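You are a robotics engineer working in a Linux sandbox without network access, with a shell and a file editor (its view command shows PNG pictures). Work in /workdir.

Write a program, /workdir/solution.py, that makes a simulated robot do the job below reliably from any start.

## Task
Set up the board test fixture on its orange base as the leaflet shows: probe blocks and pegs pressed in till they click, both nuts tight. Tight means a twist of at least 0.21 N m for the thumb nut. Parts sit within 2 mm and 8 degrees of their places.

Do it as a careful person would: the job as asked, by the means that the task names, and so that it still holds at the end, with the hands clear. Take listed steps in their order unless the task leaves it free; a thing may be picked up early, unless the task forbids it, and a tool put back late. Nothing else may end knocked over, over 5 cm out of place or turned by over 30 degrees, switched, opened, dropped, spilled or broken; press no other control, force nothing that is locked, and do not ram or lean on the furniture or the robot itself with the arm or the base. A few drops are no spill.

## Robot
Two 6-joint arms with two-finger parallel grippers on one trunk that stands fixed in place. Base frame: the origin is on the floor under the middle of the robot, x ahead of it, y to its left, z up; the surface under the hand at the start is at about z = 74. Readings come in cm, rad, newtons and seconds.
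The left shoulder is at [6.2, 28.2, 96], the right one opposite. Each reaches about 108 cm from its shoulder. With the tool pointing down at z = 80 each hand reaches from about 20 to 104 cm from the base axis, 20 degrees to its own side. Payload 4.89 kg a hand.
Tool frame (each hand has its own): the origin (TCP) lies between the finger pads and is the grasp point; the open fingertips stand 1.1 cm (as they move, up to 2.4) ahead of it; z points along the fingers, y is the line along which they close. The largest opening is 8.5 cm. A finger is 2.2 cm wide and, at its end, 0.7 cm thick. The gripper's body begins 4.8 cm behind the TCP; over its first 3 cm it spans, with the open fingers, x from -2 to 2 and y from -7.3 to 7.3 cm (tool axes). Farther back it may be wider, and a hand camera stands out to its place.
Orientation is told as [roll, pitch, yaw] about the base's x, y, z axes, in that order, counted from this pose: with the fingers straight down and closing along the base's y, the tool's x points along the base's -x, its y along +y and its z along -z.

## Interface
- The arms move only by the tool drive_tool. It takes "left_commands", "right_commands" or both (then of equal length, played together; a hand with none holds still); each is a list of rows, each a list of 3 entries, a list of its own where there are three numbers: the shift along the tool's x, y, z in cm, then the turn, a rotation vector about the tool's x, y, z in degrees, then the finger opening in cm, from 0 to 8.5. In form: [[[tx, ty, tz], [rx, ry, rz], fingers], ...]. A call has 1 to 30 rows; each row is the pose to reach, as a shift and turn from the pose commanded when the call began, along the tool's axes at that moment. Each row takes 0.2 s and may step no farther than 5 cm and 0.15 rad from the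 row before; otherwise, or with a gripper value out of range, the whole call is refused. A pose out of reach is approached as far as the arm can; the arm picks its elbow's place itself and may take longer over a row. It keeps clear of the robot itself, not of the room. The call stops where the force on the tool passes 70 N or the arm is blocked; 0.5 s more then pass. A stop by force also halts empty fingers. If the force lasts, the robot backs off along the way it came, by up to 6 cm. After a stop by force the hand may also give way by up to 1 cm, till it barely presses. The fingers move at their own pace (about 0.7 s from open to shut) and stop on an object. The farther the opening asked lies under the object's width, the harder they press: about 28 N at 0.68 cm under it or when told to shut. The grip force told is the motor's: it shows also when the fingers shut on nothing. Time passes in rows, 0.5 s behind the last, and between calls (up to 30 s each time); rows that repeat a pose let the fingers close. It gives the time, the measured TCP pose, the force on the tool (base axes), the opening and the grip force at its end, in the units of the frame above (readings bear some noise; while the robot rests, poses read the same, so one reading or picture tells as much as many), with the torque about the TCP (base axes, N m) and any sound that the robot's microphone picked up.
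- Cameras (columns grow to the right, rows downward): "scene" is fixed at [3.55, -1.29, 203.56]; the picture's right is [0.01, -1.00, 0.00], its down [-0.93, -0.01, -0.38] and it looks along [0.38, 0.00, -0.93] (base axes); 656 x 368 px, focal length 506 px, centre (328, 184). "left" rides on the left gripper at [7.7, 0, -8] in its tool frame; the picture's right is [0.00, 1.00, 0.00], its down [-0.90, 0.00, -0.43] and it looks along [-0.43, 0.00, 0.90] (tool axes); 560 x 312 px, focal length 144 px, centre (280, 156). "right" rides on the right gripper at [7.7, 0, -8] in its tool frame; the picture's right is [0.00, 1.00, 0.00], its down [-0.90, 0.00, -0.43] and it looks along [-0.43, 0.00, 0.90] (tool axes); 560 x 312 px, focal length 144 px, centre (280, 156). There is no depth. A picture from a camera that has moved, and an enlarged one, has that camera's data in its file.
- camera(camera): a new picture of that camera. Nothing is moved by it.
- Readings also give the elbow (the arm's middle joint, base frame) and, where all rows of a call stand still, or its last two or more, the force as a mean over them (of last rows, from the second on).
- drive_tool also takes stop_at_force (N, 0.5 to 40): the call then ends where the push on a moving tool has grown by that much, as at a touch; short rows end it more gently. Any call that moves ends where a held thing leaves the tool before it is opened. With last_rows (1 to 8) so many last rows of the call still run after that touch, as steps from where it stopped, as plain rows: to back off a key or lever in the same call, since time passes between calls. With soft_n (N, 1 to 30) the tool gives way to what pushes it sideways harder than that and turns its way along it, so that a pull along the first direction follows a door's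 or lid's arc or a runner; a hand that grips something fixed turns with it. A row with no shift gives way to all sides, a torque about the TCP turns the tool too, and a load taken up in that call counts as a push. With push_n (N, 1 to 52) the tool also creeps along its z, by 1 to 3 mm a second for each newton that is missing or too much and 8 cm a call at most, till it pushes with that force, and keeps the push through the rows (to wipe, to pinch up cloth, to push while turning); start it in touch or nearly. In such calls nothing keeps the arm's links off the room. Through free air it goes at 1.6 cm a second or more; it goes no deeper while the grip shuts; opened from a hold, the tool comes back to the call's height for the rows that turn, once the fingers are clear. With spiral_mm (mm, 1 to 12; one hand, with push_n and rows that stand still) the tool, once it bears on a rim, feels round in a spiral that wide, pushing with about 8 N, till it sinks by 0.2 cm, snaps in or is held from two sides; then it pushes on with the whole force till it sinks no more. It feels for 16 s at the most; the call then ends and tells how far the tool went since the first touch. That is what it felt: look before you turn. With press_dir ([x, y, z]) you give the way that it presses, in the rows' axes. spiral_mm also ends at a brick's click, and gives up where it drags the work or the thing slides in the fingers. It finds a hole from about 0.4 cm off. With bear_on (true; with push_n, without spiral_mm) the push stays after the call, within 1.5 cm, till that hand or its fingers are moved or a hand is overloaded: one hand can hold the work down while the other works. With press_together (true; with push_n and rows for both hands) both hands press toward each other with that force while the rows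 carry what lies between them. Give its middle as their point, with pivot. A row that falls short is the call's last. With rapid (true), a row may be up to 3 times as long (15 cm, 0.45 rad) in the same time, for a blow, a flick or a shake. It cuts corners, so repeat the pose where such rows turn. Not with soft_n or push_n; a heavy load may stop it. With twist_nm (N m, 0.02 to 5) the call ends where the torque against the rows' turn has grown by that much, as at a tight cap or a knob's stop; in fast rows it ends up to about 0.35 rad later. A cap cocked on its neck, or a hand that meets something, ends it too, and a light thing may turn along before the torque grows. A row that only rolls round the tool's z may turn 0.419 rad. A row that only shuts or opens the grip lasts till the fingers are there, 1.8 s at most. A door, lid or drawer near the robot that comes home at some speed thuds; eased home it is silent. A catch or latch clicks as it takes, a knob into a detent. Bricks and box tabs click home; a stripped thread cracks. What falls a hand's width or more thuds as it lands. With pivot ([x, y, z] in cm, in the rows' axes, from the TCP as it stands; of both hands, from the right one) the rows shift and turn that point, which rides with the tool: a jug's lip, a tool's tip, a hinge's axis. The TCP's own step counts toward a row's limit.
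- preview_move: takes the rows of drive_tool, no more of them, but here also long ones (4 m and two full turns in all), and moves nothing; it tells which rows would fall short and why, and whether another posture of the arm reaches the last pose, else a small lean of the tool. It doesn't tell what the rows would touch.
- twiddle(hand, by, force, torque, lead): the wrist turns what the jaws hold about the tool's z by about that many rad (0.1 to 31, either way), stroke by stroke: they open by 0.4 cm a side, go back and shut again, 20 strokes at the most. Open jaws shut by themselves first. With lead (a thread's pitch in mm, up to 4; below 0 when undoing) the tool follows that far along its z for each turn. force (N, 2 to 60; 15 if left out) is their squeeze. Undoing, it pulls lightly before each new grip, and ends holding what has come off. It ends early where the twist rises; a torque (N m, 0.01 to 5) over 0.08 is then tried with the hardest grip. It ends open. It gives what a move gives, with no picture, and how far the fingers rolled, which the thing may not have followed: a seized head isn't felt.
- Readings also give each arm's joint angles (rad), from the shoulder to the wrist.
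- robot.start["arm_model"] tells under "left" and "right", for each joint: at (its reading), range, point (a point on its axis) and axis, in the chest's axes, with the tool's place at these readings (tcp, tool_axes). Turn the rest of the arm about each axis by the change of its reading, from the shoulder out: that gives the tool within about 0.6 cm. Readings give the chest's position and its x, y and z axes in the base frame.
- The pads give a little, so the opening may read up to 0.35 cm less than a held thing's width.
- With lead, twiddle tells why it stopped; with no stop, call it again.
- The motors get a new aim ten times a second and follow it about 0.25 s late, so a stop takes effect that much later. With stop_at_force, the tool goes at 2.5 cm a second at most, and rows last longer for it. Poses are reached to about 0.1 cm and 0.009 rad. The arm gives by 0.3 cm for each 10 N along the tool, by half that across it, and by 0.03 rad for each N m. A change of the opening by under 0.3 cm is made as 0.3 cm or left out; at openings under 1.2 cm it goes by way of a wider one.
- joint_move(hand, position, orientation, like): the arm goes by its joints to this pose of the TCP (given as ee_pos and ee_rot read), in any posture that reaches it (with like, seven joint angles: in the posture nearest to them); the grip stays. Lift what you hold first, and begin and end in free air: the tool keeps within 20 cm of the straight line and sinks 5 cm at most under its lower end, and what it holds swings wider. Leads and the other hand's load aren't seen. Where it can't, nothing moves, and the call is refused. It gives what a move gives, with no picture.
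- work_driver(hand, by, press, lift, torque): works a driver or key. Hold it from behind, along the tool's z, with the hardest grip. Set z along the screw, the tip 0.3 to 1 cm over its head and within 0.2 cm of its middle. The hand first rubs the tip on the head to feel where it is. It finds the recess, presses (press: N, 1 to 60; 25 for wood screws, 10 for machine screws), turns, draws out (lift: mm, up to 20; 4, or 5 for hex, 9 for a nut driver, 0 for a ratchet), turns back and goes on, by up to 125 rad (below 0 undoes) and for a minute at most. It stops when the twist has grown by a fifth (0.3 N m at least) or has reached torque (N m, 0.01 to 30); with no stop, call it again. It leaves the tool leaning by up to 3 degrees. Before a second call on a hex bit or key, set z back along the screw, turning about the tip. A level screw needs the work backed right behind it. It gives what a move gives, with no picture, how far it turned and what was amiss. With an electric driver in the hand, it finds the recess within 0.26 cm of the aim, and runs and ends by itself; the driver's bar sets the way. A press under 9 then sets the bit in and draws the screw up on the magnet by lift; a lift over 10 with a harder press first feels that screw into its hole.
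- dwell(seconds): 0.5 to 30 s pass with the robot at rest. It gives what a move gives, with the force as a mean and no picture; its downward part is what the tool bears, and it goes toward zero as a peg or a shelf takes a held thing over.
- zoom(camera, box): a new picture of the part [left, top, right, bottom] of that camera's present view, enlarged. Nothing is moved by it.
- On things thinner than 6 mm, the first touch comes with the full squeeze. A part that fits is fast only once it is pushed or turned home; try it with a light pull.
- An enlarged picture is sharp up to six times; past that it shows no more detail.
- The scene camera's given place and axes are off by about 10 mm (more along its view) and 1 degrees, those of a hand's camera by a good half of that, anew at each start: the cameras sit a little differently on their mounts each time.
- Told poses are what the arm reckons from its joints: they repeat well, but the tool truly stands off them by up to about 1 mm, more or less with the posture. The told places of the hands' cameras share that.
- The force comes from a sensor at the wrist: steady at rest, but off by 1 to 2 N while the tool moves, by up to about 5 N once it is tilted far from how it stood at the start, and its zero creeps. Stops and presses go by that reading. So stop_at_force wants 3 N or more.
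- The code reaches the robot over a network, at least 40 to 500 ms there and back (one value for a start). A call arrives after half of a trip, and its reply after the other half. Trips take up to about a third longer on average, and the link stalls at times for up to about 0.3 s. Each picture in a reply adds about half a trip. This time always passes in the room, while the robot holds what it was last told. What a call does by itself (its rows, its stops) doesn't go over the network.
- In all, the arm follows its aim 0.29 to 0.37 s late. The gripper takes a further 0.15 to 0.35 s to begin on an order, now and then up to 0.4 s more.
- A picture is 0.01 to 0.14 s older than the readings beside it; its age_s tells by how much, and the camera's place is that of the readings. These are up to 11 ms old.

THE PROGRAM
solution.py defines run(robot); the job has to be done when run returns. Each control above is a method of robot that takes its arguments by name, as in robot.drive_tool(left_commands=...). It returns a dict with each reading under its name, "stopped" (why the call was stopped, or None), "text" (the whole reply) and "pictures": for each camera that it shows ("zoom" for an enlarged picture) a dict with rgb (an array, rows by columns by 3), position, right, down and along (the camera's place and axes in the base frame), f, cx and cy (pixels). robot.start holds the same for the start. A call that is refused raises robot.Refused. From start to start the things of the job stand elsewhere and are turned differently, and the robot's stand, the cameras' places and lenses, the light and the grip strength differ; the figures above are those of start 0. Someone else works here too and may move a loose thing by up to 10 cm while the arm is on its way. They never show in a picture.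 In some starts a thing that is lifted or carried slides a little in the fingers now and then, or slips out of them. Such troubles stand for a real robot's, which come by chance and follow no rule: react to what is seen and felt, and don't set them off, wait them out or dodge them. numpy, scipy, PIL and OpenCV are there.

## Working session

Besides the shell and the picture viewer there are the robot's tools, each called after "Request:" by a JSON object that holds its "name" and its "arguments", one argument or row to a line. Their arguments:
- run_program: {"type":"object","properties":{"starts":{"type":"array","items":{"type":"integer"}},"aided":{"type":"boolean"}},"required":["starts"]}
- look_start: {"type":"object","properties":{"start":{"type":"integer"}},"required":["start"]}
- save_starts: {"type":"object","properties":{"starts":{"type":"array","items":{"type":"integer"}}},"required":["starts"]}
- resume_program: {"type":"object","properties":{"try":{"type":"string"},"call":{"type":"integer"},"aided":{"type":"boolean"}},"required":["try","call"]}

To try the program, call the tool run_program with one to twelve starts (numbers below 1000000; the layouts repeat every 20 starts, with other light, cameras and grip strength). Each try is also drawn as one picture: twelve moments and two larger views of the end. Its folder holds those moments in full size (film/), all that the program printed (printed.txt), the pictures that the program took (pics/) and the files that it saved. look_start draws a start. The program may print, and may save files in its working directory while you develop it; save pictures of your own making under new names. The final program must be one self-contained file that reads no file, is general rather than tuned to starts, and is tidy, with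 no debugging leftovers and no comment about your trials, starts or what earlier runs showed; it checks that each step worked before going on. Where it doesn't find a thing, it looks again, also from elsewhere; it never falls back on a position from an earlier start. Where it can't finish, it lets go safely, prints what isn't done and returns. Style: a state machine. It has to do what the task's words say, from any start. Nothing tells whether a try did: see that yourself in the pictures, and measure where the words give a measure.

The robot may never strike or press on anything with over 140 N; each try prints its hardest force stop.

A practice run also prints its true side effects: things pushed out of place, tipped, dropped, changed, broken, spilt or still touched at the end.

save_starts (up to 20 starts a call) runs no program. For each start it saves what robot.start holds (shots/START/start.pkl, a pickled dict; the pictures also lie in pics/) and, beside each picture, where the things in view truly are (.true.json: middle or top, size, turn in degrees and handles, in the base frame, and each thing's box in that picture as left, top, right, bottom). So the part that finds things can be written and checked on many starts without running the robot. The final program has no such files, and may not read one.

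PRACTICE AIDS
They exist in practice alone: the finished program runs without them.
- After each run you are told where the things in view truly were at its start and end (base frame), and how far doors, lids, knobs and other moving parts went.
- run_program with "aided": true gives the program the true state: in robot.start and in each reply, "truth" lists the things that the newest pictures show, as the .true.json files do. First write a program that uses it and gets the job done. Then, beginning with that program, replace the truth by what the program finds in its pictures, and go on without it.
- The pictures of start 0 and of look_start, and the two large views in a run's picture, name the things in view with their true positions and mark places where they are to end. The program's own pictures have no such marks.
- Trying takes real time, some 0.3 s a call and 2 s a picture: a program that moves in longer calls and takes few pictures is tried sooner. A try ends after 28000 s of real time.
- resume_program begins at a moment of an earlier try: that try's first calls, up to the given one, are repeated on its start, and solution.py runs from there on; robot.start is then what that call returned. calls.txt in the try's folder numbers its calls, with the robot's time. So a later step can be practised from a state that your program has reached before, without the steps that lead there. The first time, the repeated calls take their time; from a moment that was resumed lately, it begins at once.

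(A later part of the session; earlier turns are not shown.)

```bash
cd /workdir; cat src/40_arm.py src/45_plan.py
```

```text
# ---------------------------------------------------------------- the arms

TRUNK = box(-9.5, 0, 20, 60, 0, 106)


class Trouble(Exception):
    """A step did not go as meant."""


def read_pose(reply, side):
    return pose(reply[side + "_ee_pos"], Rotation.from_euler("xyz", reply[side + "_ee_rot"]).as_matrix() @ FINGERS_DOWN)


class Arm:
    """One arm with its hand and camera."""

    def __init__(self, robot, side):
        start = robot.start
        self.robot, self.side, self.lens = robot, side, Lens()
        self.load = None  # the held part, at its pose in the tool frame
        self.clicks = 0
        self.inward = 1 if side == "right" else -1
        self.parking = pose((38, -50 * self.inward, 104), hand_turn(0))
        self.keep_out = [TRUNK, box(13, 51 * self.inward, 33, 30, 84, 160)]  # the second holds the other arm, parked
        model = start["arm_model"][side]
        points = np.array(model["point"], float)
        self.root = points[0] + start["chest position"]
        self.ranges = np.array(model["range"], float)[[0, 1, 3, 4, 5, 6]]
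        axis, tool_z = np.array(model["axis"][1]), np.array(model["tool_axes"][2])
        in_plane = points - np.outer(points @ axis, axis)
        self.upper, self.fore = norm(in_plane[3] - in_plane[1]), norm(in_plane[4] - in_plane[3])
        self.aside = abs((points[5] - points[0]) @ axis)
        self.ahead = abs((points[6] - points[5]) @ model["axis"][5])
        self.length = (np.array(model["tcp"]) - points[5]) @ tool_z
        self.note(start)
        self.aim, self.opening = self.T, min(self.width, 8.5)
        first = View(start["pictures"][side], self.lens)
        self.mount, self.wide = inverse(self.T) @ first.told, first

    def note(self, reply):
        side = self.side
        self.reply, self.T = reply, read_pose(reply, side)
        self.width, self.squeeze = reply[side + "_width"], reply[side + "_grasp_force"]
        self.force = np.array(reply.get(side + "_mean force", reply[side + "_wrist_force"]), float)
        self.clicks += "snap" in reply.get("text", "")

    # kinematics

    def posture(self, T):
        """The pan angle, the least room to a joint limit, and the wrist as balls; None out of reach."""
        z, s = T[:3, 2], self.inward
        wrist = T[:3, 3] - self.length * z
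        d = wrist - self.root
        away = math.hypot(d[0], d[1])
        if away < self.aside + 8:
            return None
        pan = math.atan2(d[1], d[0]) - s * math.asin(self.aside / away)
        e, n = heading(pan), heading(pan + PI / 2)
        ze, zn = z @ e, z @ n
        if abs(zn) > 0.93:
            return None
        link = unit(-z[2] * e + ze * UP)
        knee = wrist - self.ahead * link
        a, h = (knee - self.root) @ e, knee[2] - self.root[2]
        cosine = (a * a + h * h - self.upper ** 2 - self.fore ** 2) / (2 * self.upper * self.fore)
        if abs(cosine) > 0.97:
            return None
        elbow = math.acos(cosine)
        lift = math.atan2(a, h) - math.atan2(self.fore * math.sin(elbow), self.upper + self.fore * cosine)
        bend = lift + elbow + math.atan2(link[2], link @ e)
        roll = math.atan2(link @ T[:3, 1], -link @ T[:3, 0])
        angles = np.array([pan, lift, elbow, bend, math.acos(zn), roll])
        room = min((angles - self.ranges[:, 0]).min(), (self.ranges[:, 1] - angles).min())
        outer = knee - s * self.aside * n
        joint = self.root + self.upper * (math.sin(lift) * e + math.cos(lift) * UP)
        balls = [np.r_[c, 5.2] for c in (wrist, wrist - 2 * z, (wrist + knee) / 2, knee, knee - 2 * link,
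                                         (knee + outer) / 2, outer, outer - 2 * s * n)]
        balls += [np.r_[outer + k * (joint - outer), 4.5] for k in (0.2, 0.4, 0.6)]
        return pan, room, np.array(balls), roll

    def within_reach(self, T):
        """The pose, drawn back toward the shoulder as far as needed."""
        back = unit((self.root - T[:3, 3]) * (1, 1, 0))
        poses = (shifted(T, k * back) for k in range(25))
        return next((one for one in poses if self.posture(one) is not None), T)

    def unwound(self, T):
        """The pose's yaw, counted on as the last joint counts it, and its lean."""
        yaw, lean = yaw_and_lean(T[:3, :3])
        posture = self.posture(T)
        near = 0.0 if posture is None else posture[0] - posture[3]
        return near + wrap(yaw - near), lean

    def between(self, A, B, speed=1.0):
        """Poses from A to B, one for each row, that never wind the last joint past its end."""
        (yaw0, lean0), (yaw1, lean1) = self.unwound(A), self.unwound(B)
        leaning = norm(lean1 - lean0)
        roll_only = gap(A, B) < 0.01 and leaning < 0.002
        count = max(1, math.ceil(max(gap(A, B) / 4.6, (abs(yaw1 - yaw0) + leaning) / (0.4 if roll_only else 0.14))
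                                 / speed))
        return [pose(A[:3, 3] + s * (B[:3, 3] - A[:3, 3]), hand_turn(yaw0 + s * (yaw1 - yaw0), lean0 + s * (lean1 - lean0)))
                for s in np.arange(1, count + 1) / count]

    def path(self, goals, speed=1.0):
        """The rows' poses through the goals, with a pause at each corner."""
        poses = [self.aim]
        for goal in goals:
            poses += self.between(poses[-1], goal, speed) + [goal]
        return poses[1:-1]

    # motion

    def rows(self, poses, opening):
        steps = [inverse(self.aim) @ T for T in poses]
        return [[step[:3, 3].tolist(), np.degrees(turn_vector(step[:3, :3])).tolist(), float(np.clip(opening, 0, 8.5))]
                for step in steps]

    def drive(self, poses, opening=None, **options):
        """Runs through the poses; gives why the arm was stopped, or None."""
        opening = self.opening if opening is None else opening
        while poses:
            some = list(itertools.takewhile(lambda T: norm(turn_vector(self.aim[:3, :3].T @ T[:3, :3])) < 2.7, poses[:30]))
            poses = poses[len(some):]
            reply = self.robot.drive_tool(**{self.side + "_commands": self.rows(some, opening)}, **options)
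            self.note(reply)
            self.opening, self.aim = opening, some[-1]
            if reply["stopped"] or options.keys() & {"push_n", "soft_n"}:
                self.aim = self.T
            if reply["stopped"]:
                return reply["stopped"]
        return None

    def go(self, *goals, opening=None, speed=1.0):
        """Moves through free air."""
        stopped = self.drive(self.path(goals, speed), opening)
        if stopped:
            raise Trouble(f"the {self.side} arm was stopped: {stopped}")
        self.reckon()
        if gap(self.T, goals[-1]) > 1.5:
            raise Trouble(f"the {self.side} arm fell short of its aim")

    def reckon(self):
        """Draws the reckoned command toward the measured pose, which only scatters about the true command."""
        off = inverse(self.aim) @ self.T
        shift, spin = off[:3, 3], turn_vector(off[:3, :3])
        self.aim = self.aim @ pose(shift * (1 if norm(shift) > 0.15 else 0.35), turn(spin * (1 if norm(spin) > 0.01 else 0.35)))

    def settle(self, T, speed=1.0):
        """Moves to a pose and takes out what it missed it by."""
        for _ in range(3):
            self.go(T, speed=speed)
            if norm((self.T - T)[:2, 3]) < 0.06 and gap(self.T, T) < 0.1:
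                break

    def grip(self, opening):
        return self.drive([self.aim], opening)

    def lower(self, z, levels, force):
        """Goes straight down to z or till the force is met, slowly near these levels."""
        heights = [self.aim[2, 3]]
        while heights[-1] > z:
            near = min(abs(heights[-1] - 0.2 - level) for level in levels) < 0.9
            heights.append(max(z, heights[-1] - (0.13 if near else 0.45)))
        return self.drive([shifted(self.aim, (h - heights[0]) * UP) for h in heights[1:]], stop_at_force=force)

    def feel_round(self, push):
        """Presses down and feels round in a spiral for a hole."""
        self.drive([self.aim] * 2, push_n=push, spiral_mm=4, press_dir=(self.aim[:3, :3].T @ -UP).tolist())

    def twiddle(self, **options):
        self.note(self.robot.twiddle(hand=self.side, **options))
        self.aim, self.opening = self.T, min(self.width, 8.5)

    # seeing

    def camera_at(self, T):
        return T @ self.mount @ self.lens.offset

    def viewpoint(self, point, R, distance, above=0.2):
        """The tool pose with these axes from which the camera sees the point just above its middle."""
        C = R @ self.mount[:3, :3]
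        return pose(point - distance * (C @ unit((0, -above, 1))) - R @ self.mount[:3, 3], R)

    def look(self, points=None, at_load=False):
        """A picture, enlarged as far as these points allow."""
        size = self.wide.size
        zoom = 1.0
        if points is not None:
            uv = self.wide.project(np.atleast_2d(points), self.camera_at(self.T))
            low, high = np.clip(uv.min(0), 0, size), np.clip(uv.max(0), 0, size)
            zoom = min(6.0, (size / np.maximum(high - low, 1)).min())
        if zoom < 1.1:
            picture = self.robot.camera(camera=self.side)["pictures"][self.side]
        else:
            span = np.ceil(size / zoom)
            corner = np.clip(np.round((low + high - span) / 2), 0, size - span)
            window = [int(v) for v in np.r_[corner, corner + span]]
            picture = self.robot.zoom(camera=self.side, box=window)["pictures"]["zoom"]
        view = View(picture, self.lens)
        view.tool = view.told @ inverse(self.mount)
        view.screens = moved(hand_solids(self.width) + (self.load.solids if self.load and not at_load else []), view.tool)
        return view


def around(point, radius):
    """Six points that span a ball."""
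    return np.asarray(point, float) + radius * np.vstack([np.eye(3), -np.eye(3)])


def go_together(goals):
    """Moves both arms through free air at once; goals maps each arm to its pose."""
    robot = next(iter(goals)).robot
    for _ in range(4):
        paths = {arm: arm.path([goal]) for arm, goal in goals.items()}
        count = max(len(path) for path in paths.values())
        some = {arm: (path + [path[-1]] * count)[:min(count, 20)] for arm, path in paths.items()}
        reply = robot.drive_tool(**{arm.side + "_commands": arm.rows(poses, arm.opening) for arm, poses in some.items()})
        for arm, poses in some.items():
            arm.note(reply)
            arm.aim = arm.T if reply["stopped"] else poses[-1]
            arm.reckon()
        if reply["stopped"]:
            raise Trouble(f"the arms were stopped: {reply['stopped']}")
        if count <= 20:
            break

# ---------------------------------------------------------------- planning

ENOUGH, AMPLE = 0.22, 0.6  # clearances: one that will do, and one beyond which more is no better
HOVER = 3.6  # how far behind the grip the hand stops to look
LIFT = 1.6  # how far a part is drawn up slowly
ABOVE = 0.8  # how far over its seat a part is lined up


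class Seat:
    """Where a part goes. The part meets it at entry above its place, and may be let go slack above it."""

    def __init__(self, T, floor, entry=0.0, slack=0.0, final=False):
        self.T, self.floor, self.entry, self.slack, self.final = T, floor, entry, slack, final


class Grip:
    """A way to take a thing that rests at T: G is the tool's pose in the thing's frame."""

    def __init__(self, thing, T, G, width, tilt):
        self.thing, self.T, self.G, self.width, self.tilt = thing, T, G, width, tilt
        self.tool = T @ G
        self.arm, self.opening, self.room, self.cost = None, None, 0.0, 0.0

    def load(self):
        return Thing(self.thing.kind, inverse(self.G))

    def follow(self, change):
        """Goes along with a change of the thing's pose."""
        self.T, self.tool = change @ self.T, change @ self.tool


def lies(kind, T):
    return kind.waist is not None and tilt_of(T) > rad(35)


def righting_grips(nut):
    """Slanting grips on a nut that lies upside down, by which it can be stood on its rim."""
    for spin, (roll, side), tilt in itertools.product(angles(360, 15), ((0, 1), (PI, -1)), (rad(120), rad(135))):
        R = turn_z(roll) @ FINGERS_DOWN @ turn((0, side * tilt, 0))
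        edge = -np.sign(R[0, 0]) * R[:, 0]
        corner = np.array([max(0.0, -2.2 * edge[0] - 1.25), 0, -0.13])
        yield Grip(nut, nut.T @ flat(0, 0, 0, spin), pose(corner + 1.1 * edge - fingertip(2.8) * R[:, 2], R), 2.8, tilt)


def grips(thing):
    """The grips that suit how a thing rests: from above, or with a corner of the pads where it lies."""
    kind = thing.kind
    if kind is NUT_KIND and tilt_of(thing.T) > rad(145):
        yield from righting_grips(thing)
        return
    for T in [thing.T @ twin for twin in kind.twins if twin is not HALF_TURN]:
        if not lies(kind, T):
            for roll, width, _ in kind.grips:
                yield Grip(thing, T, pose((0, 0, kind.grip_z), turn_z(roll) @ FINGERS_DOWN), width, 0.0)
            continue
        if kind.is_round:
            T = T @ pose(R=turn_z(math.atan2(T[2, 1], T[2, 0])))
        for (z, across, width, depth), roll, shift in itertools.product(kind.pinches, (0, PI), (0, -0.4, 0.4, -0.75, 0.75)):
            R = turn_onto((1, 0, 0), T[2, :3]) @ turn((0, -PI / 2, 0)) @ turn_z(across + roll)
            G = pose(z * UP + shift * R[:, 0] + (depth - fingertip(width)) * R[:, 2], R)
            yield Grip(thing, T, G, width, PI + abs(shift))
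        for (roll, width, depth), side, tilt in itertools.product(kind.grips, (1, -1), angles(150, 15)[2:]):
            down = -side * heading(roll)
            R = turn_z(roll) @ FINGERS_DOWN @ turn((0, side * tilt, 0))
            if -T[2, :3] @ down > 0.98 * math.sin(tilt_of(T)) and -T[2, :3] @ R[:, 2] > 0.45:
                edge = R[:, 0] * (1 if R[:, 0] @ down >= 0 else -1)
                slant, depth = max(abs(tilt - PI / 2), 0.01), depth - 0.12
                along = math.copysign(1, edge[2]) * min(1.1, depth / math.tan(2 * slant))
                for shift in (0, -0.7, 0.7) if slant < 0.1 else (0,):
                    corner = depth * down + (kind.waist + along + shift) * UP
                    yield Grip(thing, T, pose(corner - 1.1 * edge - fingertip(width) * R[:, 2], R), width, tilt)


class Planner:
    """Finds grips, placings and routes that keep the hand and arm clear of what is on the bench."""

    def __init__(self, obstacles, least_room):
        self.obstacles, self.least_room, self.known = obstacles, least_room, {}

    def remembered(self, key, T, work):
        key = (key, np.round(T + 1e-4, 2).tobytes())
            self.known[key] = work()

    def room(self, T, *openings):
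        """The hand's clearance at a pose; the table counts only where it is touched."""
        def work():
            balls = np.vstack([hand_balls(opening) for opening in openings])
            if lowest(T, balls) < TABLE_Z + 0.05:
                return -1.0
            return clearance(carry_balls(T, balls), self.obstacles, AMPLE)
        return self.remembered(openings, T, work)

    def ease(self, arm, T):
        """The room to the nearest joint limit; below 0 where the arm can't be there."""
        def work():
            posture = arm.posture(T)
            if posture is None or clearance(posture[2], self.obstacles + arm.keep_out + [TABLE], 1.0) < 0.5:
                return -1.0
            return posture[1] - 0.05
        return self.remembered(arm.side, T, work)

    def strain(self, arm, T, rise):
        """The cost of working at a pose and of rising from it; infinite where the arm can't."""
        ease = min(self.ease(arm, T), self.ease(arm, shifted(T, rise * UP)))
        return math.inf if ease < 0 else 2 * max(0.0, 0.35 - ease)

    def route(self, arm, start, goal, balls, margin=1.0):
        """Corners of the lowest clear way up, across and down; None if there is none.

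        Failing all else, the way may begin where the arm is cramped, so long as it leads out of there.
        """
        way_out = None
        for z in max(start[2, 3], goal[2, 3]) + np.r_[0:9:1.0, 9:30:3.0]:
            ends = [shifted(T, (z - T[2, 3]) * UP) for T in (start, goal)]
            poses = [ends[0]] + arm.between(*ends, speed=0.4)
            if all(lowest(T, balls) > TABLE_Z + margin and clearance(carry_balls(T, balls), self.obstacles, margin) >= margin
                   for T in poses):
                corners = [T for T, end in zip(ends, (start, goal)) if gap(T, end) > 0.05] + [goal]
                cramped = [self.ease(arm, T) < -0.03 for T in poses[::-2]]
                if not any(cramped):
                    return corners
                if way_out is None and cramped == sorted(cramped) and not cramped[0] and self.ease(arm, start) < 0:
                    way_out = corners
        return way_out

    def picks(self, thing, arms, tilts=None):
        """The grips that an arm can take, the best first; with tilts, only those at one of them."""
        found = []
        for grip in grips(thing):
            if tilts and not np.isclose(grip.tilt, tilts).any():
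                continue
            hover = grip.tool @ raised(-HOVER)
            for play in (2.2, 1.2, 0.8)[grip.width < 4:]:
                room = min(self.room(grip.tool, grip.width + play, grip.width), self.room(hover, grip.width + play))
                if room > AMPLE / 2:
                    break
            if room < self.least_room:
                continue
            for arm in arms:
                taken = copy.copy(grip)
                taken.arm, taken.opening, taken.room = arm, grip.width + play, room
                taken.cost = (4 * (AMPLE - room) + 0.6 * (play < 1) + 0.3 * (grip.tool[2, 0] < -0.1)
                              + self.strain(arm, grip.tool, 9) + self.strain(arm, hover, 0) + 0.005 * gap(arm.T, grip.tool)
                              + 0.1 * abs(arm.unwound(grip.tool)[0] - arm.unwound(arm.T)[0]))
                if taken.cost < math.inf:
                    found.append(taken)
        return sorted(found, key=lambda one: one.cost)

    def placings(self, arm, start, load, width, seats):
        """For a part held at load: cost, seat, the tool's pose with the part home, and how far short it stays."""
        kind, G = load.kind, inverse(load.T)
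        ways = [pose(R=turn_z(a)) for a in angles(360, 15)] if kind.is_round else kind.twins
        fingers, found = hand_balls(width), []
        for seat in seats:
            for way in ways if tilt_of(seat.T) < 0.1 else [np.eye(4)]:
                tool = seat.T @ way @ G
                short = max(0.0, seat.floor + 0.12 - lowest(tool, fingers))
                low = shifted(tool, short * UP)
                if short <= seat.slack + 1e-6 and tool[2, 2] < -0.45:
                    cost = max(self.strain(arm, low, seat.entry + 3), self.strain(arm, low @ raised(-HOVER), 3))
                    room = self.room(low, width, width + 0.8) if cost < math.inf else -1.0
                    if room > self.least_room:
                        cost += 4 * (AMPLE - room) + 0.1 * abs(arm.unwound(tool)[0] - arm.unwound(start)[0])
                        found.append((cost + 0.3 * (tool[2, 0] < -0.1), seat, tool, short))
        return sorted(found, key=lambda one: one[0])

    def transfers(self, picks, seats):
        """Each grip with its best placing, the cheapest first."""
        found = []
        for grip in picks:
            awkward = 1.5 * abs(grip.tilt - PI / 4) if grip.tilt else 0.0
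            if len(found) < 6 or grip.cost + awkward < found[5][0]:
                for placing in self.placings(grip.arm, grip.tool, grip.load(), grip.width, seats)[:1]:
                    found = sorted(found + [(grip.cost + awkward + placing[0], grip, placing)], key=lambda one: one[0])
        return found

    def first_with_route(self, transfers):
        for cost, grip, (_, seat, tool, _) in transfers:
            balls = np.vstack([hand_balls(grip.width), grip.load().balls()])
            if self.route(grip.arm, shifted(grip.tool, LIFT * UP), shifted(tool, (seat.entry + ABOVE) * UP), balls):
                return cost, grip, seat
        return None
```

```bash
cd /workdir; sed -n 1,260p src/50_job.py
```

```text
# ---------------------------------------------------------------- the job

class Step:
    """One part to fit: its place on the base, the level that the fingers must stay over, and how it goes in."""

    def __init__(self, kind, place, floor, entry, push, slack=0.0):
        self.kind, self.place, self.floor = kind, pose(place), floor
        self.entry, self.push, self.slack = entry, push, slack
        self.clicks = kind is PEG_KIND or kind.shape is BLOCK
        self.placed = False  # whether a part may already be in the place
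        self.clicked, self.tight, self.failures, self.relays, self.presses = False, False, 0, 0, 0


def leaflet_steps():
    bridge_top = SLEEVE_LENGTH + BRIDGE_THICK
    return ([Step(BLOCK_KINDS[colour], (x, y, 0), 0, 0.9, 18) for colour, (x, y) in SLOTS.items()]
            + [Step(POST_KIND, (x, y, 0), 0, 1.15, 8, 0.4) for x, y in POST_HOLES]
            + [Step(BOARD_KIND, (0, 0, POST_HEIGHT + BOARD_THICK), 0, 0.9, 5)]
            + [Step(SLEEVE_KIND, (x, y, SLEEVE_LENGTH), 0, STUD_TOP, 6) for x, y in STUDS]
            + [Step(BRIDGE_KIND, (0, 0, bridge_top), 0, STUD_TOP - SLEEVE_LENGTH, 8)]
            + [Step(NUT_KIND, (x, y, bridge_top + NUT_THICK + THREAD), bridge_top, 1.2, 5, 0.3) for x, y in STUDS]
            + [Step(PEG_KIND, (x, y, bridge_top + 1.4), bridge_top, 3.6, 5, 2.0) for x, y in PEG_HOLES])


THREAD = 0.6  # how far a nut runs down its thread
RUN_DOWN = [(12.0, 0.24)] * 4 + [(5.0, 0.24), (3.0, 0.215), (3.0, 0.215)]  # turns, each with the twist (N m) that ends it
FIRM_TWIST = 0.3
MOST_FAILURES, MOST_MISHAPS, MOST_STATES = 7, 25, 400
State = enum.Enum("State", "CALIBRATE SURVEY CHOOSE LOCATE PICK CARRY SEAT TIGHTEN PRESS CHECK RECOVER SET_DOWN "
                           "FINISH DONE")


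class Job:
    """The state machine. Each state is the method of its name and gives the next state."""

    def __init__(self, robot):
        self.robot, self.arms = robot, [Arm(robot, "left"), Arm(robot, "right")]
        self.arm, self.bench, self.steps = self.arms[0], None, leaflet_steps()
        self.grip, self.seat_aim, self.placing, self.left_at = None, None, None, None
        self.surveys, self.mishaps, self.bad_grips = 0, 0, []

    def run(self, state=State.CALIBRATE):
        for count in range(MOST_STATES + 4):
            stuck = self.mishaps > MOST_MISHAPS or any(step.failures > MOST_FAILURES for step in self.steps)
            if (stuck or count >= MOST_STATES) and state is not State.SET_DOWN:
                state = State.FINISH
            try:
                state = getattr(self, state.name.lower())()
            except (Trouble, self.robot.Refused) as trouble:
                self.tell(f"{state.name.lower()}: {trouble}")
                state = self.after_trouble(state)
            if state is State.DONE:
                break
        for step in self.steps:
            print(f"Not done: the {step.kind.name} at {step.place[:2, 3].round(1)} on the base.")

    def after_trouble(self, state):
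        self.mishaps += 1
        if state in (State.LOCATE, State.PICK):
            self.bad_grips.append(self.grip.tool)
        return State.DONE if state is State.FINISH else State.RECOVER

    def after_failure(self, state):
        self.step.failures += 1
        return state

    def tell(self, text):
        print(text)

    @property
    def step(self):
        return self.steps[0]

    # moving about

    def planner(self, but=None, bold=False, finished=False):
        """A planner for the bench as it is, or with the fixture finished; a bold one doesn't mind low clutter."""
        obstacles = self.bench.obstacles(but, bold) + [SUPERSTRUCTURE.moved(self.bench.base)] * finished
        return Planner(obstacles, -0.15 if bold else 0.05)

    def hand_and_load(self, opening=None):
        arm = self.arm
        balls = [hand_balls(round(arm.width, 1)), hand_balls(round(arm.width if opening is None else opening, 1))]
        return np.vstack(balls + ([arm.load.balls()] if arm.load else []))

    def travel(self, goal, opening=None, beside=()):
        """Takes the working hand up, across and down to a pose; beside are further things in the way."""
        planner = self.planner()
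        planner.obstacles += [solid for thing in beside for solid in thing.solids]
        corners = planner.route(self.arm, self.arm.aim, goal, self.hand_and_load(opening))
        if corners is None:
            raise Trouble("there is no clear way")
        self.arm.go(*corners, opening=opening)

    def rise(self, arm, z):
        goal = shifted(arm.aim, max(0.0, z - arm.aim[2, 3]) * UP)
        while goal[2, 3] > arm.aim[2, 3] + 0.5 and arm.posture(goal) is None:
            goal = shifted(goal, -UP)
        if goal[2, 3] > arm.aim[2, 3] + 0.5:
            arm.go(goal)

    def take_arm(self, arm):
        """Makes an arm the working one, with the other out of the way."""
        for other in self.arms:
            if other is not arm and gap(other.T, other.parking) > 2:
                self.arm = other
                self.travel(other.parking)
        self.arm = arm

    def glance(self, span, yaw, aside, distance=21.0, but=None, unlike=()):
        """A picture of some points from above and a little to one side, from elsewhere than the unlike views."""
        arm, middle = self.arm, span.mean(0)
        planner, solids, options = self.planner(), self.bench.solids(but), []
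        balls = self.hand_and_load()
        for turned, side, further in itertools.product((0, 0.8, -0.8, 1.6, -1.6), (aside, -aside, 0), (0, 4, 9)):
            R = hand_turn(yaw + turned)
            T = shifted(arm.viewpoint(middle, R, distance + further), side * R[:, 1])
            if planner.ease(arm, T) > 0 and clearance(carry_balls(T, balls), planner.obstacles + [TABLE]) > 1.5:
                eye = arm.camera_at(T)[:3, 3]
                hidden = but is not None and np.any([solid.hides(span, eye) for solid in solids if solid.reach > 3], 0).mean()
                cost = abs(turned) + 0.7 * (side == 0) + 0.1 * further + 3 * hidden + 0.01 * gap(T, arm.T)
                options.append((cost + 3 * sum(norm((eye - view.eye)[:2]) < 6 for view in unlike), T))
        for _, T in sorted(options, key=lambda one: one[0])[:6]:
            corners = planner.route(arm, arm.aim, T, balls)
            if corners:
                arm.go(*corners)
                return arm.look(span)
        raise Trouble("there is no place to look from")

    # finding the fixture and the parts

    def calibrate(self):
        """Finds the base, and learns from it how each hand's camera sits."""
        base = None
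        for x, y in ((54, 22), (44, 30), (62, 16), (54, 22)):
            go_together({arm: pose((x, -y * arm.inward, 103), hand_turn(0)) for arm in self.arms})
            for arm in self.arms:
                for spot in colour_spots(arm.look(), "orange", TABLE_Z + BASE_HEIGHT, 90, 450):
                    base = base if base is not None else find_base(arm.look(around(spot, 11)), TABLE_Z)
            for arm, other in (self.arms, self.arms[::-1]):
                if base is not None and not arm.lens.base_views:
                    base = self.circle_base(arm, other, base)
            if base is not None:
                self.bench = Bench(base)
                return State.SURVEY
        self.tell("The fixture's base was not found.")
        return State.FINISH

    def circle_base(self, arm, other, base):
        views, arm.lens.offset = [], np.eye(4)
        for yaw, lean in ((0, (0, 0.3)), (1.3, (0.2, 0)), (0.6, (0, -0.25)), (-0.6, (0.3, 0)), (-1.3, (-0.25, 0)), (0, (0, 0))):
            T = arm.within_reach(arm.viewpoint(base[:3, 3], hand_turn(yaw * arm.inward, (lean[0] * arm.inward, lean[1])), 25))
            go_together({arm: T, other: other.parking})
            views.append(arm.look(Thing(BASE_KIND, base).top(0.5)))
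        base = calibrate(views, base)
        arm.lens.base_views = views if base is not None else []
        return base

    def survey(self):
        """Looks over the bench with both cameras, from other places each time, and takes stock."""
        grids = (((-23, -10, 4), (31, 11, -11, -31), 99), ((-26, -15, -4, 7), (24, 2, -18, -38), 98),
                 ((-29, -19, -8, 2), (36, 16, -5, -25), 98))
        xs, ys, z = grids[self.surveys % len(grids)]
        x0, y0 = self.bench.base[:2, 3]
        if self.surveys:
            self.travel(self.arm.parking)
        for arm in self.arms:
            self.rise(arm, z)
        views = []
        for k, x in [(1, x) for x in xs] + [(0, x) for x in xs[::-1]]:
            go_together({arm: arm.within_reach(pose((x0 + x + 7.7, y0 + y, z), hand_turn(0)))
                         for arm, y in zip(self.arms, ys[k::2])})
            views += [arm.look(carry(arm.camera_at(arm.T), [(-0.95, -0.8, 1), (0.95, 0.25, 1)])) for arm in self.arms]
        if not self.surveys:
            for lens in (arm.lens for arm in self.arms):
                own = [view for view in views if view.lens is lens]
                calibrate(lens.base_views + own, self.bench.base)
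                balance(own, self.bench.base)
        self.surveys += 1
        held, counts = self.arm.load, collections.Counter(step.kind for step in self.steps)
        self.bench.take_stock(views, counts - collections.Counter([held.kind] if held else []))
        return State.CARRY if held else State.CHOOSE

    # choosing a part and a grip

    def final_seat(self):
        step, bench = self.step, self.bench
        T = bench.base @ step.place
        if step.kind is PEG_KIND:
            bridge = next(part for part in bench.fitted if part.kind is BRIDGE_KIND)
            T = bench.base @ bridge.T @ shifted(step.place, -bridge.T[2, 3] * UP)
        return Seat(T, bench.base[2, 3] + step.floor, step.entry, step.slack, True)

    def tray_seats(self, thing):
        """The tray's empty places in which a part that lies can be stood up."""
        others = [other.middle for other in self.bench.loose if other.kind is not TRAY_KIND]
        return [Seat(T, T[2, 3], self.step.entry, 0.6) for T in self.bench.sockets(thing.kind)
                if lies(thing.kind, thing.T) and all(norm((other - T[:3, 3])[:2]) > 2 for other in others)]

    def open_seats(self, thing):
        """Places on the bare bench where a part can be laid so that it is well gripped next."""
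        kind, planner = thing.kind, self.planner(thing, finished=True)
        up = next(grips(thing)).T[2, :3]
        rests = [rest @ way for rest, _ in kind.rests for way in (np.eye(4), HALF_TURN) if rest[2, 2] > -0.5]
        rest = max(rests, key=lambda one: round(one[2, :3] @ up))
        spots = [np.r_[spot, TABLE_Z] for spot in self.bench.free_spots]
        spots = [spot for spot in spots if clearance(np.r_[spot, 4.0][None], planner.obstacles) > 0]
        seats = []
        for spot in sorted(spots, key=lambda one: norm(one - thing.middle) + norm(one - self.bench.base[:3, 3]))[:90:5]:
            for yaw in angles(360, 45):
                goal = flat(*spot, yaw) @ shifted(rest, -carry(rest, kind.shape.middle) * (1, 1, 0))
                picks = planner.picks(Thing(kind, goal), self.arms, (0, PI / 4))
                if picks and picks[0].room > 0.4 and picks[0].cost < 1.8:
                    seats.append(Seat(goal, TABLE_Z, 0.0, 0.3))
            if len(seats) >= 8:
                break
        return seats

    def plan(self, things, arms):
        """The best grip on one of the things, with its seat: the final one if it can be, else one on the way."""
        due = things[0].kind is self.step.kind
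        sorts = [functools.cache(seats) for seats in (lambda _: [self.final_seat()] * due, self.tray_seats, self.open_seats)]
        for least_room in (ENOUGH, 0.05, -0.15)[:1 + due + (due and self.step.failures > 0)]:
            planners = [self.planner(thing, bold=least_room < 0) for thing in things]
            picks = [[grip for grip in planner.picks(thing, arms) if grip.room >= least_room]
                     for planner, thing in zip(planners, things)]
            for grip in itertools.chain(*picks):
                grip.cost += 4 * max(0.0, SURE - grip.thing.score) + sum(
                    2.0 for tool in self.bad_grips if gap(tool, grip.tool) < 1.5 and norm((tool - grip.tool)[:3, :3]) < 0.6)
            for seats in sorts:
                plans = [planner.first_with_route(planner.transfers(some, seats(some[0].thing)))
                         for planner, some in zip(planners, picks) if some]
                if any(plans):
                    _, self.grip, self.seat_aim = min(filter(None, plans), key=lambda one: one[0])
                    return True
        return False

    def hemmed_in(self, thing):
        """Whether the finished fixture would leave too little room to take a part where it lies."""
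        planner = Planner([solid for other in self.bench.loose if other.kind in (TRAY_KIND, PLATE_KIND) for solid in other.solids]
                          + moved(BASE.solids + [SUPERSTRUCTURE], self.bench.base) + self.bench.clutter, ENOUGH + 0.1)
        return not planner.picks(thing, self.arms)

    def choose(self):
        if not self.steps:
            return State.FINISH
        if self.step.placed:
            return State.CHECK
        things = self.bench.all_of(self.step.kind)
        if self.step.kind in (SLEEVE_KIND, BRIDGE_KIND) and self.step.failures < 3:
            for thing in self.bench.all_of(PEG_KIND):
                if self.hemmed_in(thing) and self.plan([thing], self.arms):
                    return State.LOCATE
        for some in ([thing for thing in things if thing.score > SURE], [thing for thing in things if thing.score <= SURE]):
            if some and self.plan(some, self.arms):
                return State.LOCATE
        self.tell(f"No {self.step.kind.name} is {'within reach' if things else 'in sight'}; looking again.")
        return self.after_failure(State.SURVEY)
```

```bash
cd /workdir; sed -n 260,500p src/50_job.py; cat dev.py; cat ana.py crop.py edit.py
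```

```text
    def locate(self):
        """Looks at the part from two sides, and ends with the open fingers lined up behind their grip."""
        thing, views = self.grip.thing, []
        self.take_arm(self.grip.arm)
        for _ in range(2):
            views.append(self.glance(thing.span(1.5), yaw_and_lean(self.grip.tool[:3, :3])[0], 7, but=thing, unlike=views))
            there = self.bench.refit(thing, views)
            if there and thing.score > SURE:
                break
        for _ in range(3):
            if not there:
                self.tell(f"The {thing.kind.name} is not where it was seen; looking again.")
                self.bench.refuted.append((thing.kind, thing.middle))
                return self.after_failure(State.SURVEY)
            if not self.plan([thing], [self.arm]):
                break
            self.travel(self.grip.tool @ raised(-HOVER), self.grip.opening)
            views.append(self.arm.look(thing.span(0.7)))
            before, planned = thing.T, self.grip.tool
            there = self.bench.refit(thing, views)
            self.grip.follow(thing.T @ inverse(before))
            if there and gap(planned, self.grip.tool) < 0.6 and norm((planned - self.grip.tool)[:3, :3]) < 0.2:
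                return State.PICK
        return self.after_failure(State.CHOOSE)

    # moving a part

    def pick(self):
        arm, grip = self.arm, self.grip
        arm.settle(grip.tool @ raised(-HOVER + 0.5))
        stopped = arm.drive(arm.path([grip.tool], 0.1), stop_at_force=8)
        if stopped:
            raise Trouble(f"the fingers met something on their way to the {grip.thing.kind.name}")
        arm.settle(grip.tool)
        arm.grip(0)
        if abs(arm.width - grip.width) > 0.4:
            raise Trouble(f"the fingers missed the {grip.thing.kind.name}")
        arm.load = grip.load()
        arm.load.T[[0, 2], 3] += (inverse(arm.T) @ grip.tool)[[0, 2], 3]
        self.bench.lift(grip.thing)
        self.step.placed = False
        arm.go(shifted(arm.aim, LIFT * UP), speed=0.08)
        return State.CARRY

    def carry(self):
        """Looks at the seat with the part in hand, and lines the part up over it."""
        arm, bench, seat = self.arm, self.bench, self.seat_aim
        self.take_arm(arm)
        if seat.final:
            yaw = yaw_and_lean(self.best_placing(seat)[2][:3, :3])[0]
            large = arm.load.kind in (BOARD_KIND, BRIDGE_KIND)
            view = self.glance(Thing(BASE_KIND, bench.base).top(0.8), yaw, 11 if large else 5, 24)
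            if not bench.follow_fixture([view], 1.0):
                self.tell("The fixture is not where it was seen; looking again.")
                return self.after_failure(State.SURVEY)
            seat = self.final_seat()
        self.placing = self.best_placing(seat)
        _, seat, tool, short = self.placing
        self.step.placed = seat.final
        self.travel(shifted(tool, (max(seat.entry, short) + ABOVE) * UP))
        self.feel_load()
        return State.SEAT

    def best_placing(self, seat):
        arm = self.arm
        for bold in (False, True):
            for placing in self.planner(bold=bold).placings(arm, arm.aim, arm.load, self.grip.width, [seat]):
                return placing
        raise Trouble(f"the {arm.load.kind.name} can't be brought to its place")

    def feel_load(self):
        if self.arm.width < self.grip.width - 0.4:
            raise Trouble(f"the {self.arm.load.kind.name} is no longer in the fingers")

    def seat(self):
        """Lowers the part into its seat, feeling round for it where it bears on the rim."""
        arm, step = self.arm, self.step
        _, seat, tool, short = self.placing
        home, rim = tool[2, 3] + short, tool[2, 3] + max(seat.entry, short)
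        to_click, clicks = seat.final and step.clicks and not short, arm.clicks
        arm.settle(shifted(tool, (rim + 0.6 - tool[2, 3]) * UP))
        for _ in range(4):
            arm.lower(home - 0.1, (rim, home), 7)
            self.feel_load()
            before = arm.T[2, 3]
            if not seat.entry or (before < home + 0.25 and not to_click) or arm.clicks > clicks:
                break
            if short and before < rim - 0.5:
                arm.lower(home, (rim, home), 12)
                break
            arm.feel_round(step.push if seat.final else 8)
            self.feel_load()
            if arm.clicks > clicks or (before - arm.T[2, 3] < 0.1 and before < rim - 0.3):
                break
            if angle_between(arm.T[:3, 2], tool[:3, 2]) > 0.025:
                middle = arm.load.middle
                arm.drive(arm.path([pose(carry(arm.T, middle) - tool[:3, :3] @ middle, tool[:3, :3])], 0.2), stop_at_force=7)
        else:
            raise Trouble(f"the {step.kind.name} doesn't go into its place")
        step.clicked, self.left_at = arm.clicks > clicks, arm.T @ arm.load.T
        if step.kind is NUT_KIND and seat.final:
            if self.grip.tilt:
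                self.let_go()
            return State.TIGHTEN
        self.let_go()
        if not seat.final:
            self.bench.loose.append(Thing(self.grip.thing.kind, seat.T))
            step.relays += 1
            return State.CHOOSE if step.relays < 4 else self.after_failure(State.CHOOSE)
        return State.PRESS if step.clicks and not step.clicked else State.CHECK

    def let_go(self):
        arm = self.arm
        arm.drive([arm.T])
        arm.grip(self.grip.width + 0.9)
        arm.load = None
        arm.go(arm.aim @ raised(-HOVER), speed=0.3)

    def tighten(self):
        """Runs the nut down its thread till the wrist feels it grow tight, and then tries for a firmer twist."""
        arm, step, square = self.arm, self.step, self.arm.T
        if arm.load is None:
            square = self.tool_over(self.left_at[:3, 3] + NUT_KIND.grip_z * UP, angles(360, 15), 4.0)
            self.travel(square @ raised(-HOVER), 4.0)
            arm.settle(square, 0.2)
        arm.load = None
        step.tight = any(self.turn_nut(square, by, twist, 15)
                         and (self.turn_nut(square, 1.5, FIRM_TWIST, 60) or self.turn_nut(square, 1.5, twist, 60))
                         for by, twist in RUN_DOWN)
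        arm.go(shifted(arm.aim, HOVER * UP), speed=0.3)
        return State.CHECK

    def turn_nut(self, square, by, twist, squeeze):
        """Turns the nut on and sets the hand square over it again; tells whether the twist was reached."""
        arm, deepest = self.arm, self.final_seat().T[2, 3] - THREAD + NUT_KIND.grip_z
        arm.twiddle(by=by, lead=1.0, torque=twist, force=squeeze)
        reached = "twist" in (arm.reply["stopped"] or "")
        arm.settle(pose((*square[:2, 3], max(deepest, arm.T[2, 3])), square[:3, :3]))
        return reached

    def tool_over(self, point, yaws, opening):
        """The best of the poses at a point with the fingers down."""
        arm, planner = self.arm, self.planner()
        return min((pose(point, hand_turn(yaw)) for yaw in yaws),
                   key=lambda T: planner.strain(arm, T, 5) - 4 * planner.room(T, opening)
                   + 0.1 * abs(arm.unwound(T)[0] - arm.unwound(arm.T)[0]))

    def press(self):
        """Presses the part home with the fingertips."""
        arm, step, seat = self.arm, self.step, self.final_seat()
        opening, top = (0.0, 0.0) if step.kind is PEG_KIND else (0.55, 1.8)
        yaws = yaw_of(seat.T) + (angles(360, 15) if step.kind is PEG_KIND else np.array([PI / 2, -PI / 2]))
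        tool = self.tool_over(seat.T[:3, 3] + (top + fingertip(opening)) * UP, yaws, opening)
        proud = max(0.0, (self.left_at - seat.T)[2, 3])
        self.travel(shifted(tool, (proud + 1.8) * UP), opening, [Thing(step.kind, shifted(seat.T, proud * UP))])
        arm.settle(shifted(tool, (proud + 0.7) * UP))
        clicks = arm.clicks
        arm.lower(tool[2, 3] - 0.75, (tool[2, 3],), 24)
        step.presses += 1
        step.clicked = arm.clicks > clicks or (step.presses > 1 and arm.T[2, 3] < tool[2, 3] + 0.1)
        arm.go(shifted(tool, HOVER * UP), speed=0.5)
        return State.CHECK

    def check(self):
        """Sees whether the part sits in its place, and what is to be done if it doesn't."""
        arm, step, bench = self.arm, self.step, self.bench
        place = shifted(self.final_seat().T, -THREAD * UP * (step.kind is NUT_KIND))
        thing, views, off = Thing(step.kind, place), [], None
        self.take_arm(arm)
        if arm.opening < 1.0:
            arm.grip(3.0)
        if gap(arm.T, place) < 9:
            views.append(arm.look(thing.span(1.0)))
            off = bench.misfit(thing, views)
        if off is None or off > 0.2:
            thing = Thing(step.kind, place)
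            views.append(self.glance(thing.span(1.5), yaw_and_lean(arm.T[:3, :3])[0], 7, but=thing, unlike=views))
            off = bench.misfit(thing, views)
        if off is None:
            self.tell(f"The {step.kind.name} isn't in its place; looking for it.")
            step.placed = False
            return self.after_failure(State.SURVEY)
        if off < 0.3 and step.clicked == step.clicks and step.tight == (step.kind is NUT_KIND):
            bench.fitted.append(Thing(step.kind, inverse(bench.base) @ place))
            self.steps.pop(0)
            return State.CHOOSE
        self.tell(f"The {step.kind.name} isn't home yet.")
        self.left_at = thing.T
        if norm((thing.T - place)[:2, 3]) < 0.3 and (step.kind is NUT_KIND or step.clicks and step.presses < 3):
            return self.after_failure(State.PRESS if step.clicks else State.TIGHTEN)
        step.presses = 0
        bench.loose.append(thing)
        return self.after_failure(State.LOCATE if self.plan([thing], self.arms) else State.SURVEY)

    # when a step fails, and at the end

    def recover(self):
        """Backs off; a part still in the fingers is tried again or laid down, and a lost one is looked for."""
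        arm = self.arm
        if self.bench is None:
            return State.CALIBRATE if self.mishaps < 3 else State.FINISH
        arm.note(self.robot.dwell(seconds=1.0))
        arm.aim = arm.T
        if arm.load and arm.width > self.grip.width - 0.4:
            self.step.placed = False
            self.rise(arm, self.bench.base[2, 3] + STUD_TOP + 8)
            return self.after_failure(State.SET_DOWN if self.step.failures % 2 else State.CARRY)
        arm.load = None
        arm.grip(max(arm.width, self.grip.opening if self.grip else 3.0))
        arm.drive(arm.path([arm.aim @ raised(-HOVER)], 0.3))
        arm.aim = arm.T
        return self.after_failure(State.CHECK if self.step.placed else State.SURVEY)

    def set_down(self):
        """Lays a part that can't be fitted as it is held on a bare spot of the bench."""
        arm, planner, balls = self.arm, self.planner(finished=True), self.hand_and_load()
        low = TABLE_Z + arm.aim[2, 3] - lowest(arm.aim, balls)
        goals = sorted((pose((*spot, low + 1.5), arm.aim[:3, :3]) for spot in self.bench.free_spots), key=lambda T: gap(T, arm.T))
        routes = (planner.route(arm, arm.aim, T, balls) for T in goals
                  if planner.ease(arm, T) > 0.2 and clearance(carry_balls(T, balls), planner.obstacles) > 3)
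        if not arm.drive(arm.path(next(filter(None, routes), [arm.aim]))):
            arm.lower(low - 0.1, (low,), 5)
        self.let_go()
        return State.SURVEY

    def finish(self):
        if self.arm.load:
            return State.SET_DOWN
        for arm in self.arms:
            self.rise(arm, 100)
        go_together({arm: arm.parking for arm in self.arms})
        return State.DONE


def run(robot):
    Job(robot).run()

import pickle, builtins, os, time, traceback
OUT = open("log.txt", "w")
np.set_printoptions(precision=2, suppress=True, linewidth=200)
def say(*a): builtins.print(*a, file=OUT, flush=True)
def P(T): return f"{T[:3,3]} yaw {np.degrees(yaw_of(T)):.1f} tilt {np.degrees(tilt_of(T)):.1f}"
LOG, CALLS, NOW = [], [], dict(state='', job=None, n=0, clock=0.0, limit=(1500, 2600))
SKIP = ('left', 'right', 'chest', 'clock')
class Proxy:
    def __init__(self, robot):
        self._r = robot; self.start = robot.start; self.Refused = robot.Refused
    def __getattr__(self, name):
        f = getattr(self._r, name)
        def call(**kw):
            NOW['n'] += 1
            if NOW['n'] > NOW['limit'][0] or NOW['clock'] > NOW['limit'][1]: raise KeyboardInterrupt
            r = f(**kw)
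            job = NOW['job']; side = job.arm.side if job else 'left'
            NOW['clock'] = r.get('clock', NOW['clock'])
            rec = {k: v for k, v in r.items() if k not in ('pictures',)}
            rec.update(n=NOW['n'], name=name, state=NOW['state'], side=side,
                       load=(job.arm.load.kind.name, job.arm.load.T.copy()) if job and job.arm.load else None)
            CALLS.append(rec)
            if name not in ('camera', 'zoom') and side + '_ee_pos' in r:
                extra = '|'.join(l for l in r['text'].split('\n') if l and not l.startswith(SKIP) and not l.startswith('truth'))
                extra = extra.replace('the commanded pose is now the measured one', '').replace("the commanded pose now lies on the row's line, as far along as the tool got", '').replace('the force on the tool changed by as much as was asked', 'force')
                opts = {k: v for k, v in kw.items() if not k.endswith('_commands') and k != 'press_dir'}
                rows = max([len(v) for k, v in kw.items() if k.endswith('_commands')] + [0])
                say(f"      #{NOW['n']} {name} {rows} {opts or ''} t={r['clock']:.0f} {side[0]} p={np.array(r[side+'_ee_pos'])} F={np.round(r[side+'_wrist_force'],1)} Mz={r[side+'_ft_torque'][2]:.2f} w={r[side+'_width']:.2f} g={r[side+'_grasp_force']:.0f} {extra[:300]}")
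            return r
        return call
_look = Arm.look
def look(self, *a, **k):
    v = _look(self, *a, **k)
    job = NOW['job']
    LOG.append(dict(name=NOW['state'], n=NOW['n'], side=self.side, jpg=cv2.imencode('.png', v.rgb)[1], told=v.told, f=v.f, centre=v.centre, tool=v.tool,
                    width=self.width, load=(self.load.kind.name, self.load.T.copy()) if self.load else None, offset=self.lens.offset.copy(), gains=self.lens.gains.copy(),
                    step=job.steps[0].kind.name if job.steps else '', base=job.bench.base.copy() if job.bench else None,
                    fitted=[(t.kind.name, t.T.copy()) for t in job.bench.fitted] if job.bench else [],
                    loose=[(t.kind.name, t.T.copy()) for t in job.bench.loose] if job.bench else []))
    say(f"      #{NOW['n']} pic {len(LOG)-1} {self.side}")
    return v
Arm.look = look
def traced(cls, name, show):
    f = getattr(cls, name)
    def g(self, *a, **k):
        r = f(self, *a, **k)
        say('    ' + name + ': ' + show(self, r, *a))
        return r
    setattr(cls, name, g)
traced(Bench, 'refit', lambda b, r, t, v: f"{r} {t.kind.name} {P(t.T)} score {t.score:.2f}")
traced(Bench, 'misfit', lambda b, r, t, v: f"{r} {t.kind.name} {P(t.T)} score {t.score:.2f}")
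traced(Bench, 'follow_base', lambda b, r, *a: f"{r} {P(b.base)}")
traced(Bench, 'take_stock', lambda b, r, *a: ''.join(f"\n        {t.kind.name} {P(t.T)} {t.score:.2f}" for t in b.loose))
traced(Job, 'plan', lambda j, r, *a: f"{r}" + (f" {j.grip.arm.side} {j.grip.thing.kind.name} at {j.grip.thing.middle} tilt {np.degrees(j.grip.tilt):.0f} w {j.grip.width} open {j.grip.opening:.1f} cost {j.grip.cost:.2f} final {j.seat_aim.final} {j.seat_aim.T[:3,3]}" if r else ''))
def wrap_state(name):
    f = getattr(Job, name)
    def g(self):
        NOW['state'] = name; NOW['job'] = self
        say(f"== {name} [{self.steps[0].kind.name if self.steps else ''} {18-len(self.steps)}] t={NOW['clock']:.0f} cpu={time.process_time():.0f} call={NOW['n']}")
        if os.path.exists('/workdir/STOP'): raise KeyboardInterrupt
        if name == 'choose':
            SNAP[NOW['n']] = snapshot(self)
        return f(self)
    setattr(Job, name, g)
SNAP = {}
def snapshot(job):
    b = job.bench
    return dict(base=b.base, fitted=[(t.kind.name, t.T) for t in b.fitted], loose=[(t.kind.name, t.T, t.score) for t in b.loose],
                clutter=[(s.T, s.half) for s in b.clutter], free=b.free_spots, rests=[(s.T, s.half) for s in b.rests], steps=len(job.steps),
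                lens=[(a.lens.offset, a.lens.gains) for a in job.arms], aims=[(a.aim, a.opening) for a in job.arms], chart=b.chart.low)
for _s in State:
    if _s is not State.DONE: wrap_state(_s.name.lower())
Job.tell = lambda self, text: say('!! ' + text)
KINDS = {k.name: k for k in [BASE_KIND, TRAY_KIND, PLATE_KIND, POST_KIND, BOARD_KIND, SLEEVE_KIND, BRIDGE_KIND, NUT_KIND, PEG_KIND, *BLOCK_KINDS.values()]}
def restore(robot, folder, call, s):
    snap_ = pickle.load(open(f'/workdir/runs/{folder}/snap.pkl', 'rb'))[call]
    proxy = Proxy(robot); now = robot.dwell(seconds=0.5)
    proxy.start = pickle.load(open(f'/workdir/runs/{folder}/start.pkl', 'rb'))
    job = Job(proxy)
    for a, (off, gains), (aim, op) in zip(job.arms, snap_['lens'], snap_['aims']):
        a.lens.offset, a.lens.gains = off, gains
        a.note(now); a.aim, a.opening = aim, op
    b = job.bench = Bench(pose((*(snap_["chart"] + (36, 48)), 77.2))); b.base = snap_['base']
    b.fitted = [Thing(KINDS[n], T) for n, T in snap_['fitted']]
    b.loose = [Thing(KINDS[n], T, sc) for n, T, sc in snap_['loose']]
    b.clutter = [Solid(T, h) for T, h in snap_['clutter']]; b.free_spots = snap_["free"]; b.rests = [Solid(T, h) for T, h in snap_.get("rests", [])]
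    job.steps = job.steps[len(job.steps) - snap_['steps']:]; job.surveys = 1
    NOW['n'] = call + 1
    return job, proxy
def run(robot):
    try:
        if os.path.exists('/workdir/RESUME'):
            folder, call = open('/workdir/RESUME').read().split()[:2]
            job, proxy = restore(robot, folder, int(call), 0)
            first = State.CHOOSE
        else:
            proxy = Proxy(robot); job = Job(proxy); first = State.CALIBRATE
        pickle.dump(proxy.start, open('start.pkl', 'wb'))
        NOW['job'] = job
        if os.path.exists('/workdir/hook.py'): exec(open('/workdir/hook.py').read(), globals())
        job.run(first)
        say('END left', len(job.steps), 'clock', NOW['clock'])
    except BaseException:
        say(traceback.format_exc())
    finally:
        pickle.dump(LOG, open('log.pkl', 'wb')); pickle.dump(CALLS, open('calls.pkl', 'wb')); pickle.dump(SNAP, open('snap.pkl', 'wb'))
import sys,pickle,glob,numpy as np,cv2
from lib import *
from mont import mont
np.set_printoptions(precision=2,suppress=True,linewidth=190)
KINDS = {k.name: k for k in [BASE_KIND, TRAY_KIND, PLATE_KIND, POST_KIND, BOARD_KIND, SLEEVE_KIND, BRIDGE_KIND, NUT_KIND, PEG_KIND, *BLOCK_KINDS.values()]}
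def folder(r): return sorted(glob.glob(f"runs/{int(str(r).split(chr(95))[0]):03d}_start"+(str(r).split(chr(95))[1] if chr(95) in str(r) else "*")))[0]
def pics(r): return pickle.load(open(folder(r)+'/log.pkl','rb'))
def calls(r): return pickle.load(open(folder(r)+'/calls.pkl','rb'))
def P(T): return f"{T[:3,3]} yaw {np.degrees(yaw_of(T)):.1f} tilt {np.degrees(tilt_of(T)):.1f}"
def view(d,lens=None,load=True):
    if lens is None:
        l=Lens(); l.offset=d['offset']; l.gains=d['gains']
    else: l=lens[d['side']]
    T=d['told']; v=View(dict(rgb=cv2.imdecode(d['jpg'],1),position=T[:3,3],right=T[:3,0],down=T[:3,1],along=T[:3,2],f=d['f'],cx=d['centre'][0],cy=d['centre'][1]),l)
    v.tool=d['tool']; s=hand_solids(d['width'])
    if d['load'] and load: s=s+Thing(KINDS[d['load'][0]],d['load'][1]).solids
    v.screens=moved(s,d['tool']); v.name=d['name']; v.side=d['side']; return v
def bench(d):
    b=Bench(d['base']); b.fitted=[Thing(KINDS[n],T) for n,T in d['fitted']]; b.loose=[Thing(KINDS[n],T) for n,T in d['loose']]; return b
def draw(v,items=(),sc=1,txt=None,solids=()):
    im=cv2.resize(np.ascontiguousarray(v.rgb),None,fx=sc,fy=sc,interpolation=cv2.INTER_CUBIC)
    for sh,T in items:
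        Pp,_=v.outline(sh,T,solids)
        for u in v.project(Pp): cv2.circle(im,(int(u[0]*sc),int(u[1]*sc)),1,(255,0,255),-1)
    cv2.putText(im,txt or getattr(v,'name',''),(3,12),0,0.45,(255,255,0),1)
    return im
from ana import *
def crops(r,pt,n0,n1=None,rad_=4,count=4,size=300,items=None):
    L=pics(r); ims=[]; pt=np.array(pt,float)
    sel=[(k,d) for k,d in enumerate(L) if d['n']>n0 and d['n']<(n1 or n0+70)]
    vs=[(k,view(d)) for k,d in sel]
    vs=[(k,v) for k,v in vs if v.shows(pt,margin=12)[0]]
    vs.sort(key=lambda kv:norm(kv[1].eye-pt)/kv[1].f)
    for k,v in vs[:count]:
        uv=v.project(around(pt,rad_)); c=v.project(pt[None])[0]; h=int(np.ptp(uv,axis=0).max()/2)+1
        im=cv2.copyMakeBorder(np.ascontiguousarray(v.rgb),h,h,h,h,0); x,y=int(c[0])+h,int(c[1])+h
        im=cv2.resize(im[y-h:y+h,x-h:x+h],(size,size),interpolation=cv2.INTER_CUBIC); cv2.putText(im,f"{r} {k} {v.name}",(3,14),0,0.5,(255,255,0),1); ims.append(im)
    return ims+[np.zeros((size,size,3),np.uint8)]*(count-len(ims))
if __name__=='__main__':
    cases=[('23_40',(65,-3.1,78.4),119),('23_44',(70.7,18.1,78.6),118),('23_44',(71.9,3.6,77.9),275),('23_45',(60,6.3,77.8),58),('23_45',(57.7,11.6,74.6),312),
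     ('23_46',(64.6,-12.9,77.8),59),('23_46',(53.9,-1.4,78),171),('23_49',(58.5,5.3,77.9),188),('23_51',(44.5,10.7,75.2),101),('23_54',(53.8,7.9,74.6),194),('23_55',(67.2,15.6,75.2),78),('23_57',(57.8,2.9,78.5),117),
     ('23_54',(58.5,2.3,77.9),361),('23_45',(60.5,1.2,77.9),541),('23_46',(74.6,0.2,77.9),398)]
    ims=[]
    for c in cases: ims+=crops(*c,n1=c[2]+40,count=2,size=250)
    mont(ims,'v/a.png',6,1.0)
def sub(path, old, new, count=1):
    path='/workdir/src/'+path.replace('src/','')
    s=open(path).read()
    assert old in s, (path, old)
    open(path,'w').write(s.replace(old,new,count))
def method(path, name, new):
    """replace a method (4-space indented def) or function by new text"""
    import re
    path='/workdir/src/'+path.replace('src/','')
    s=open(path).read()
    m=re.search(r'^( *)def '+name+r'\(', s, re.M); assert m, name
    ind=m.group(1); start=m.start()
    e=re.compile(r'\n(?=\n*(?: {0,%d}[^\s]))'%len(ind)).search(s, m.end())
    end=e.start() if e else len(s)
    while True:
        rest=s[end:].lstrip('\n')
        if s[end:end+2]=='\n\n' or not rest: break
        e=re.compile(r'\n(?=\n*(?: {0,%d}[^\s]))'%len(ind)).search(s, end+1); end=e.start() if e else len(s)
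    new=new.strip('\n')
    open(path,'w').write(s[:start]+new+s[end:] if new else s[:start].rstrip('\n')+s[end:])
```

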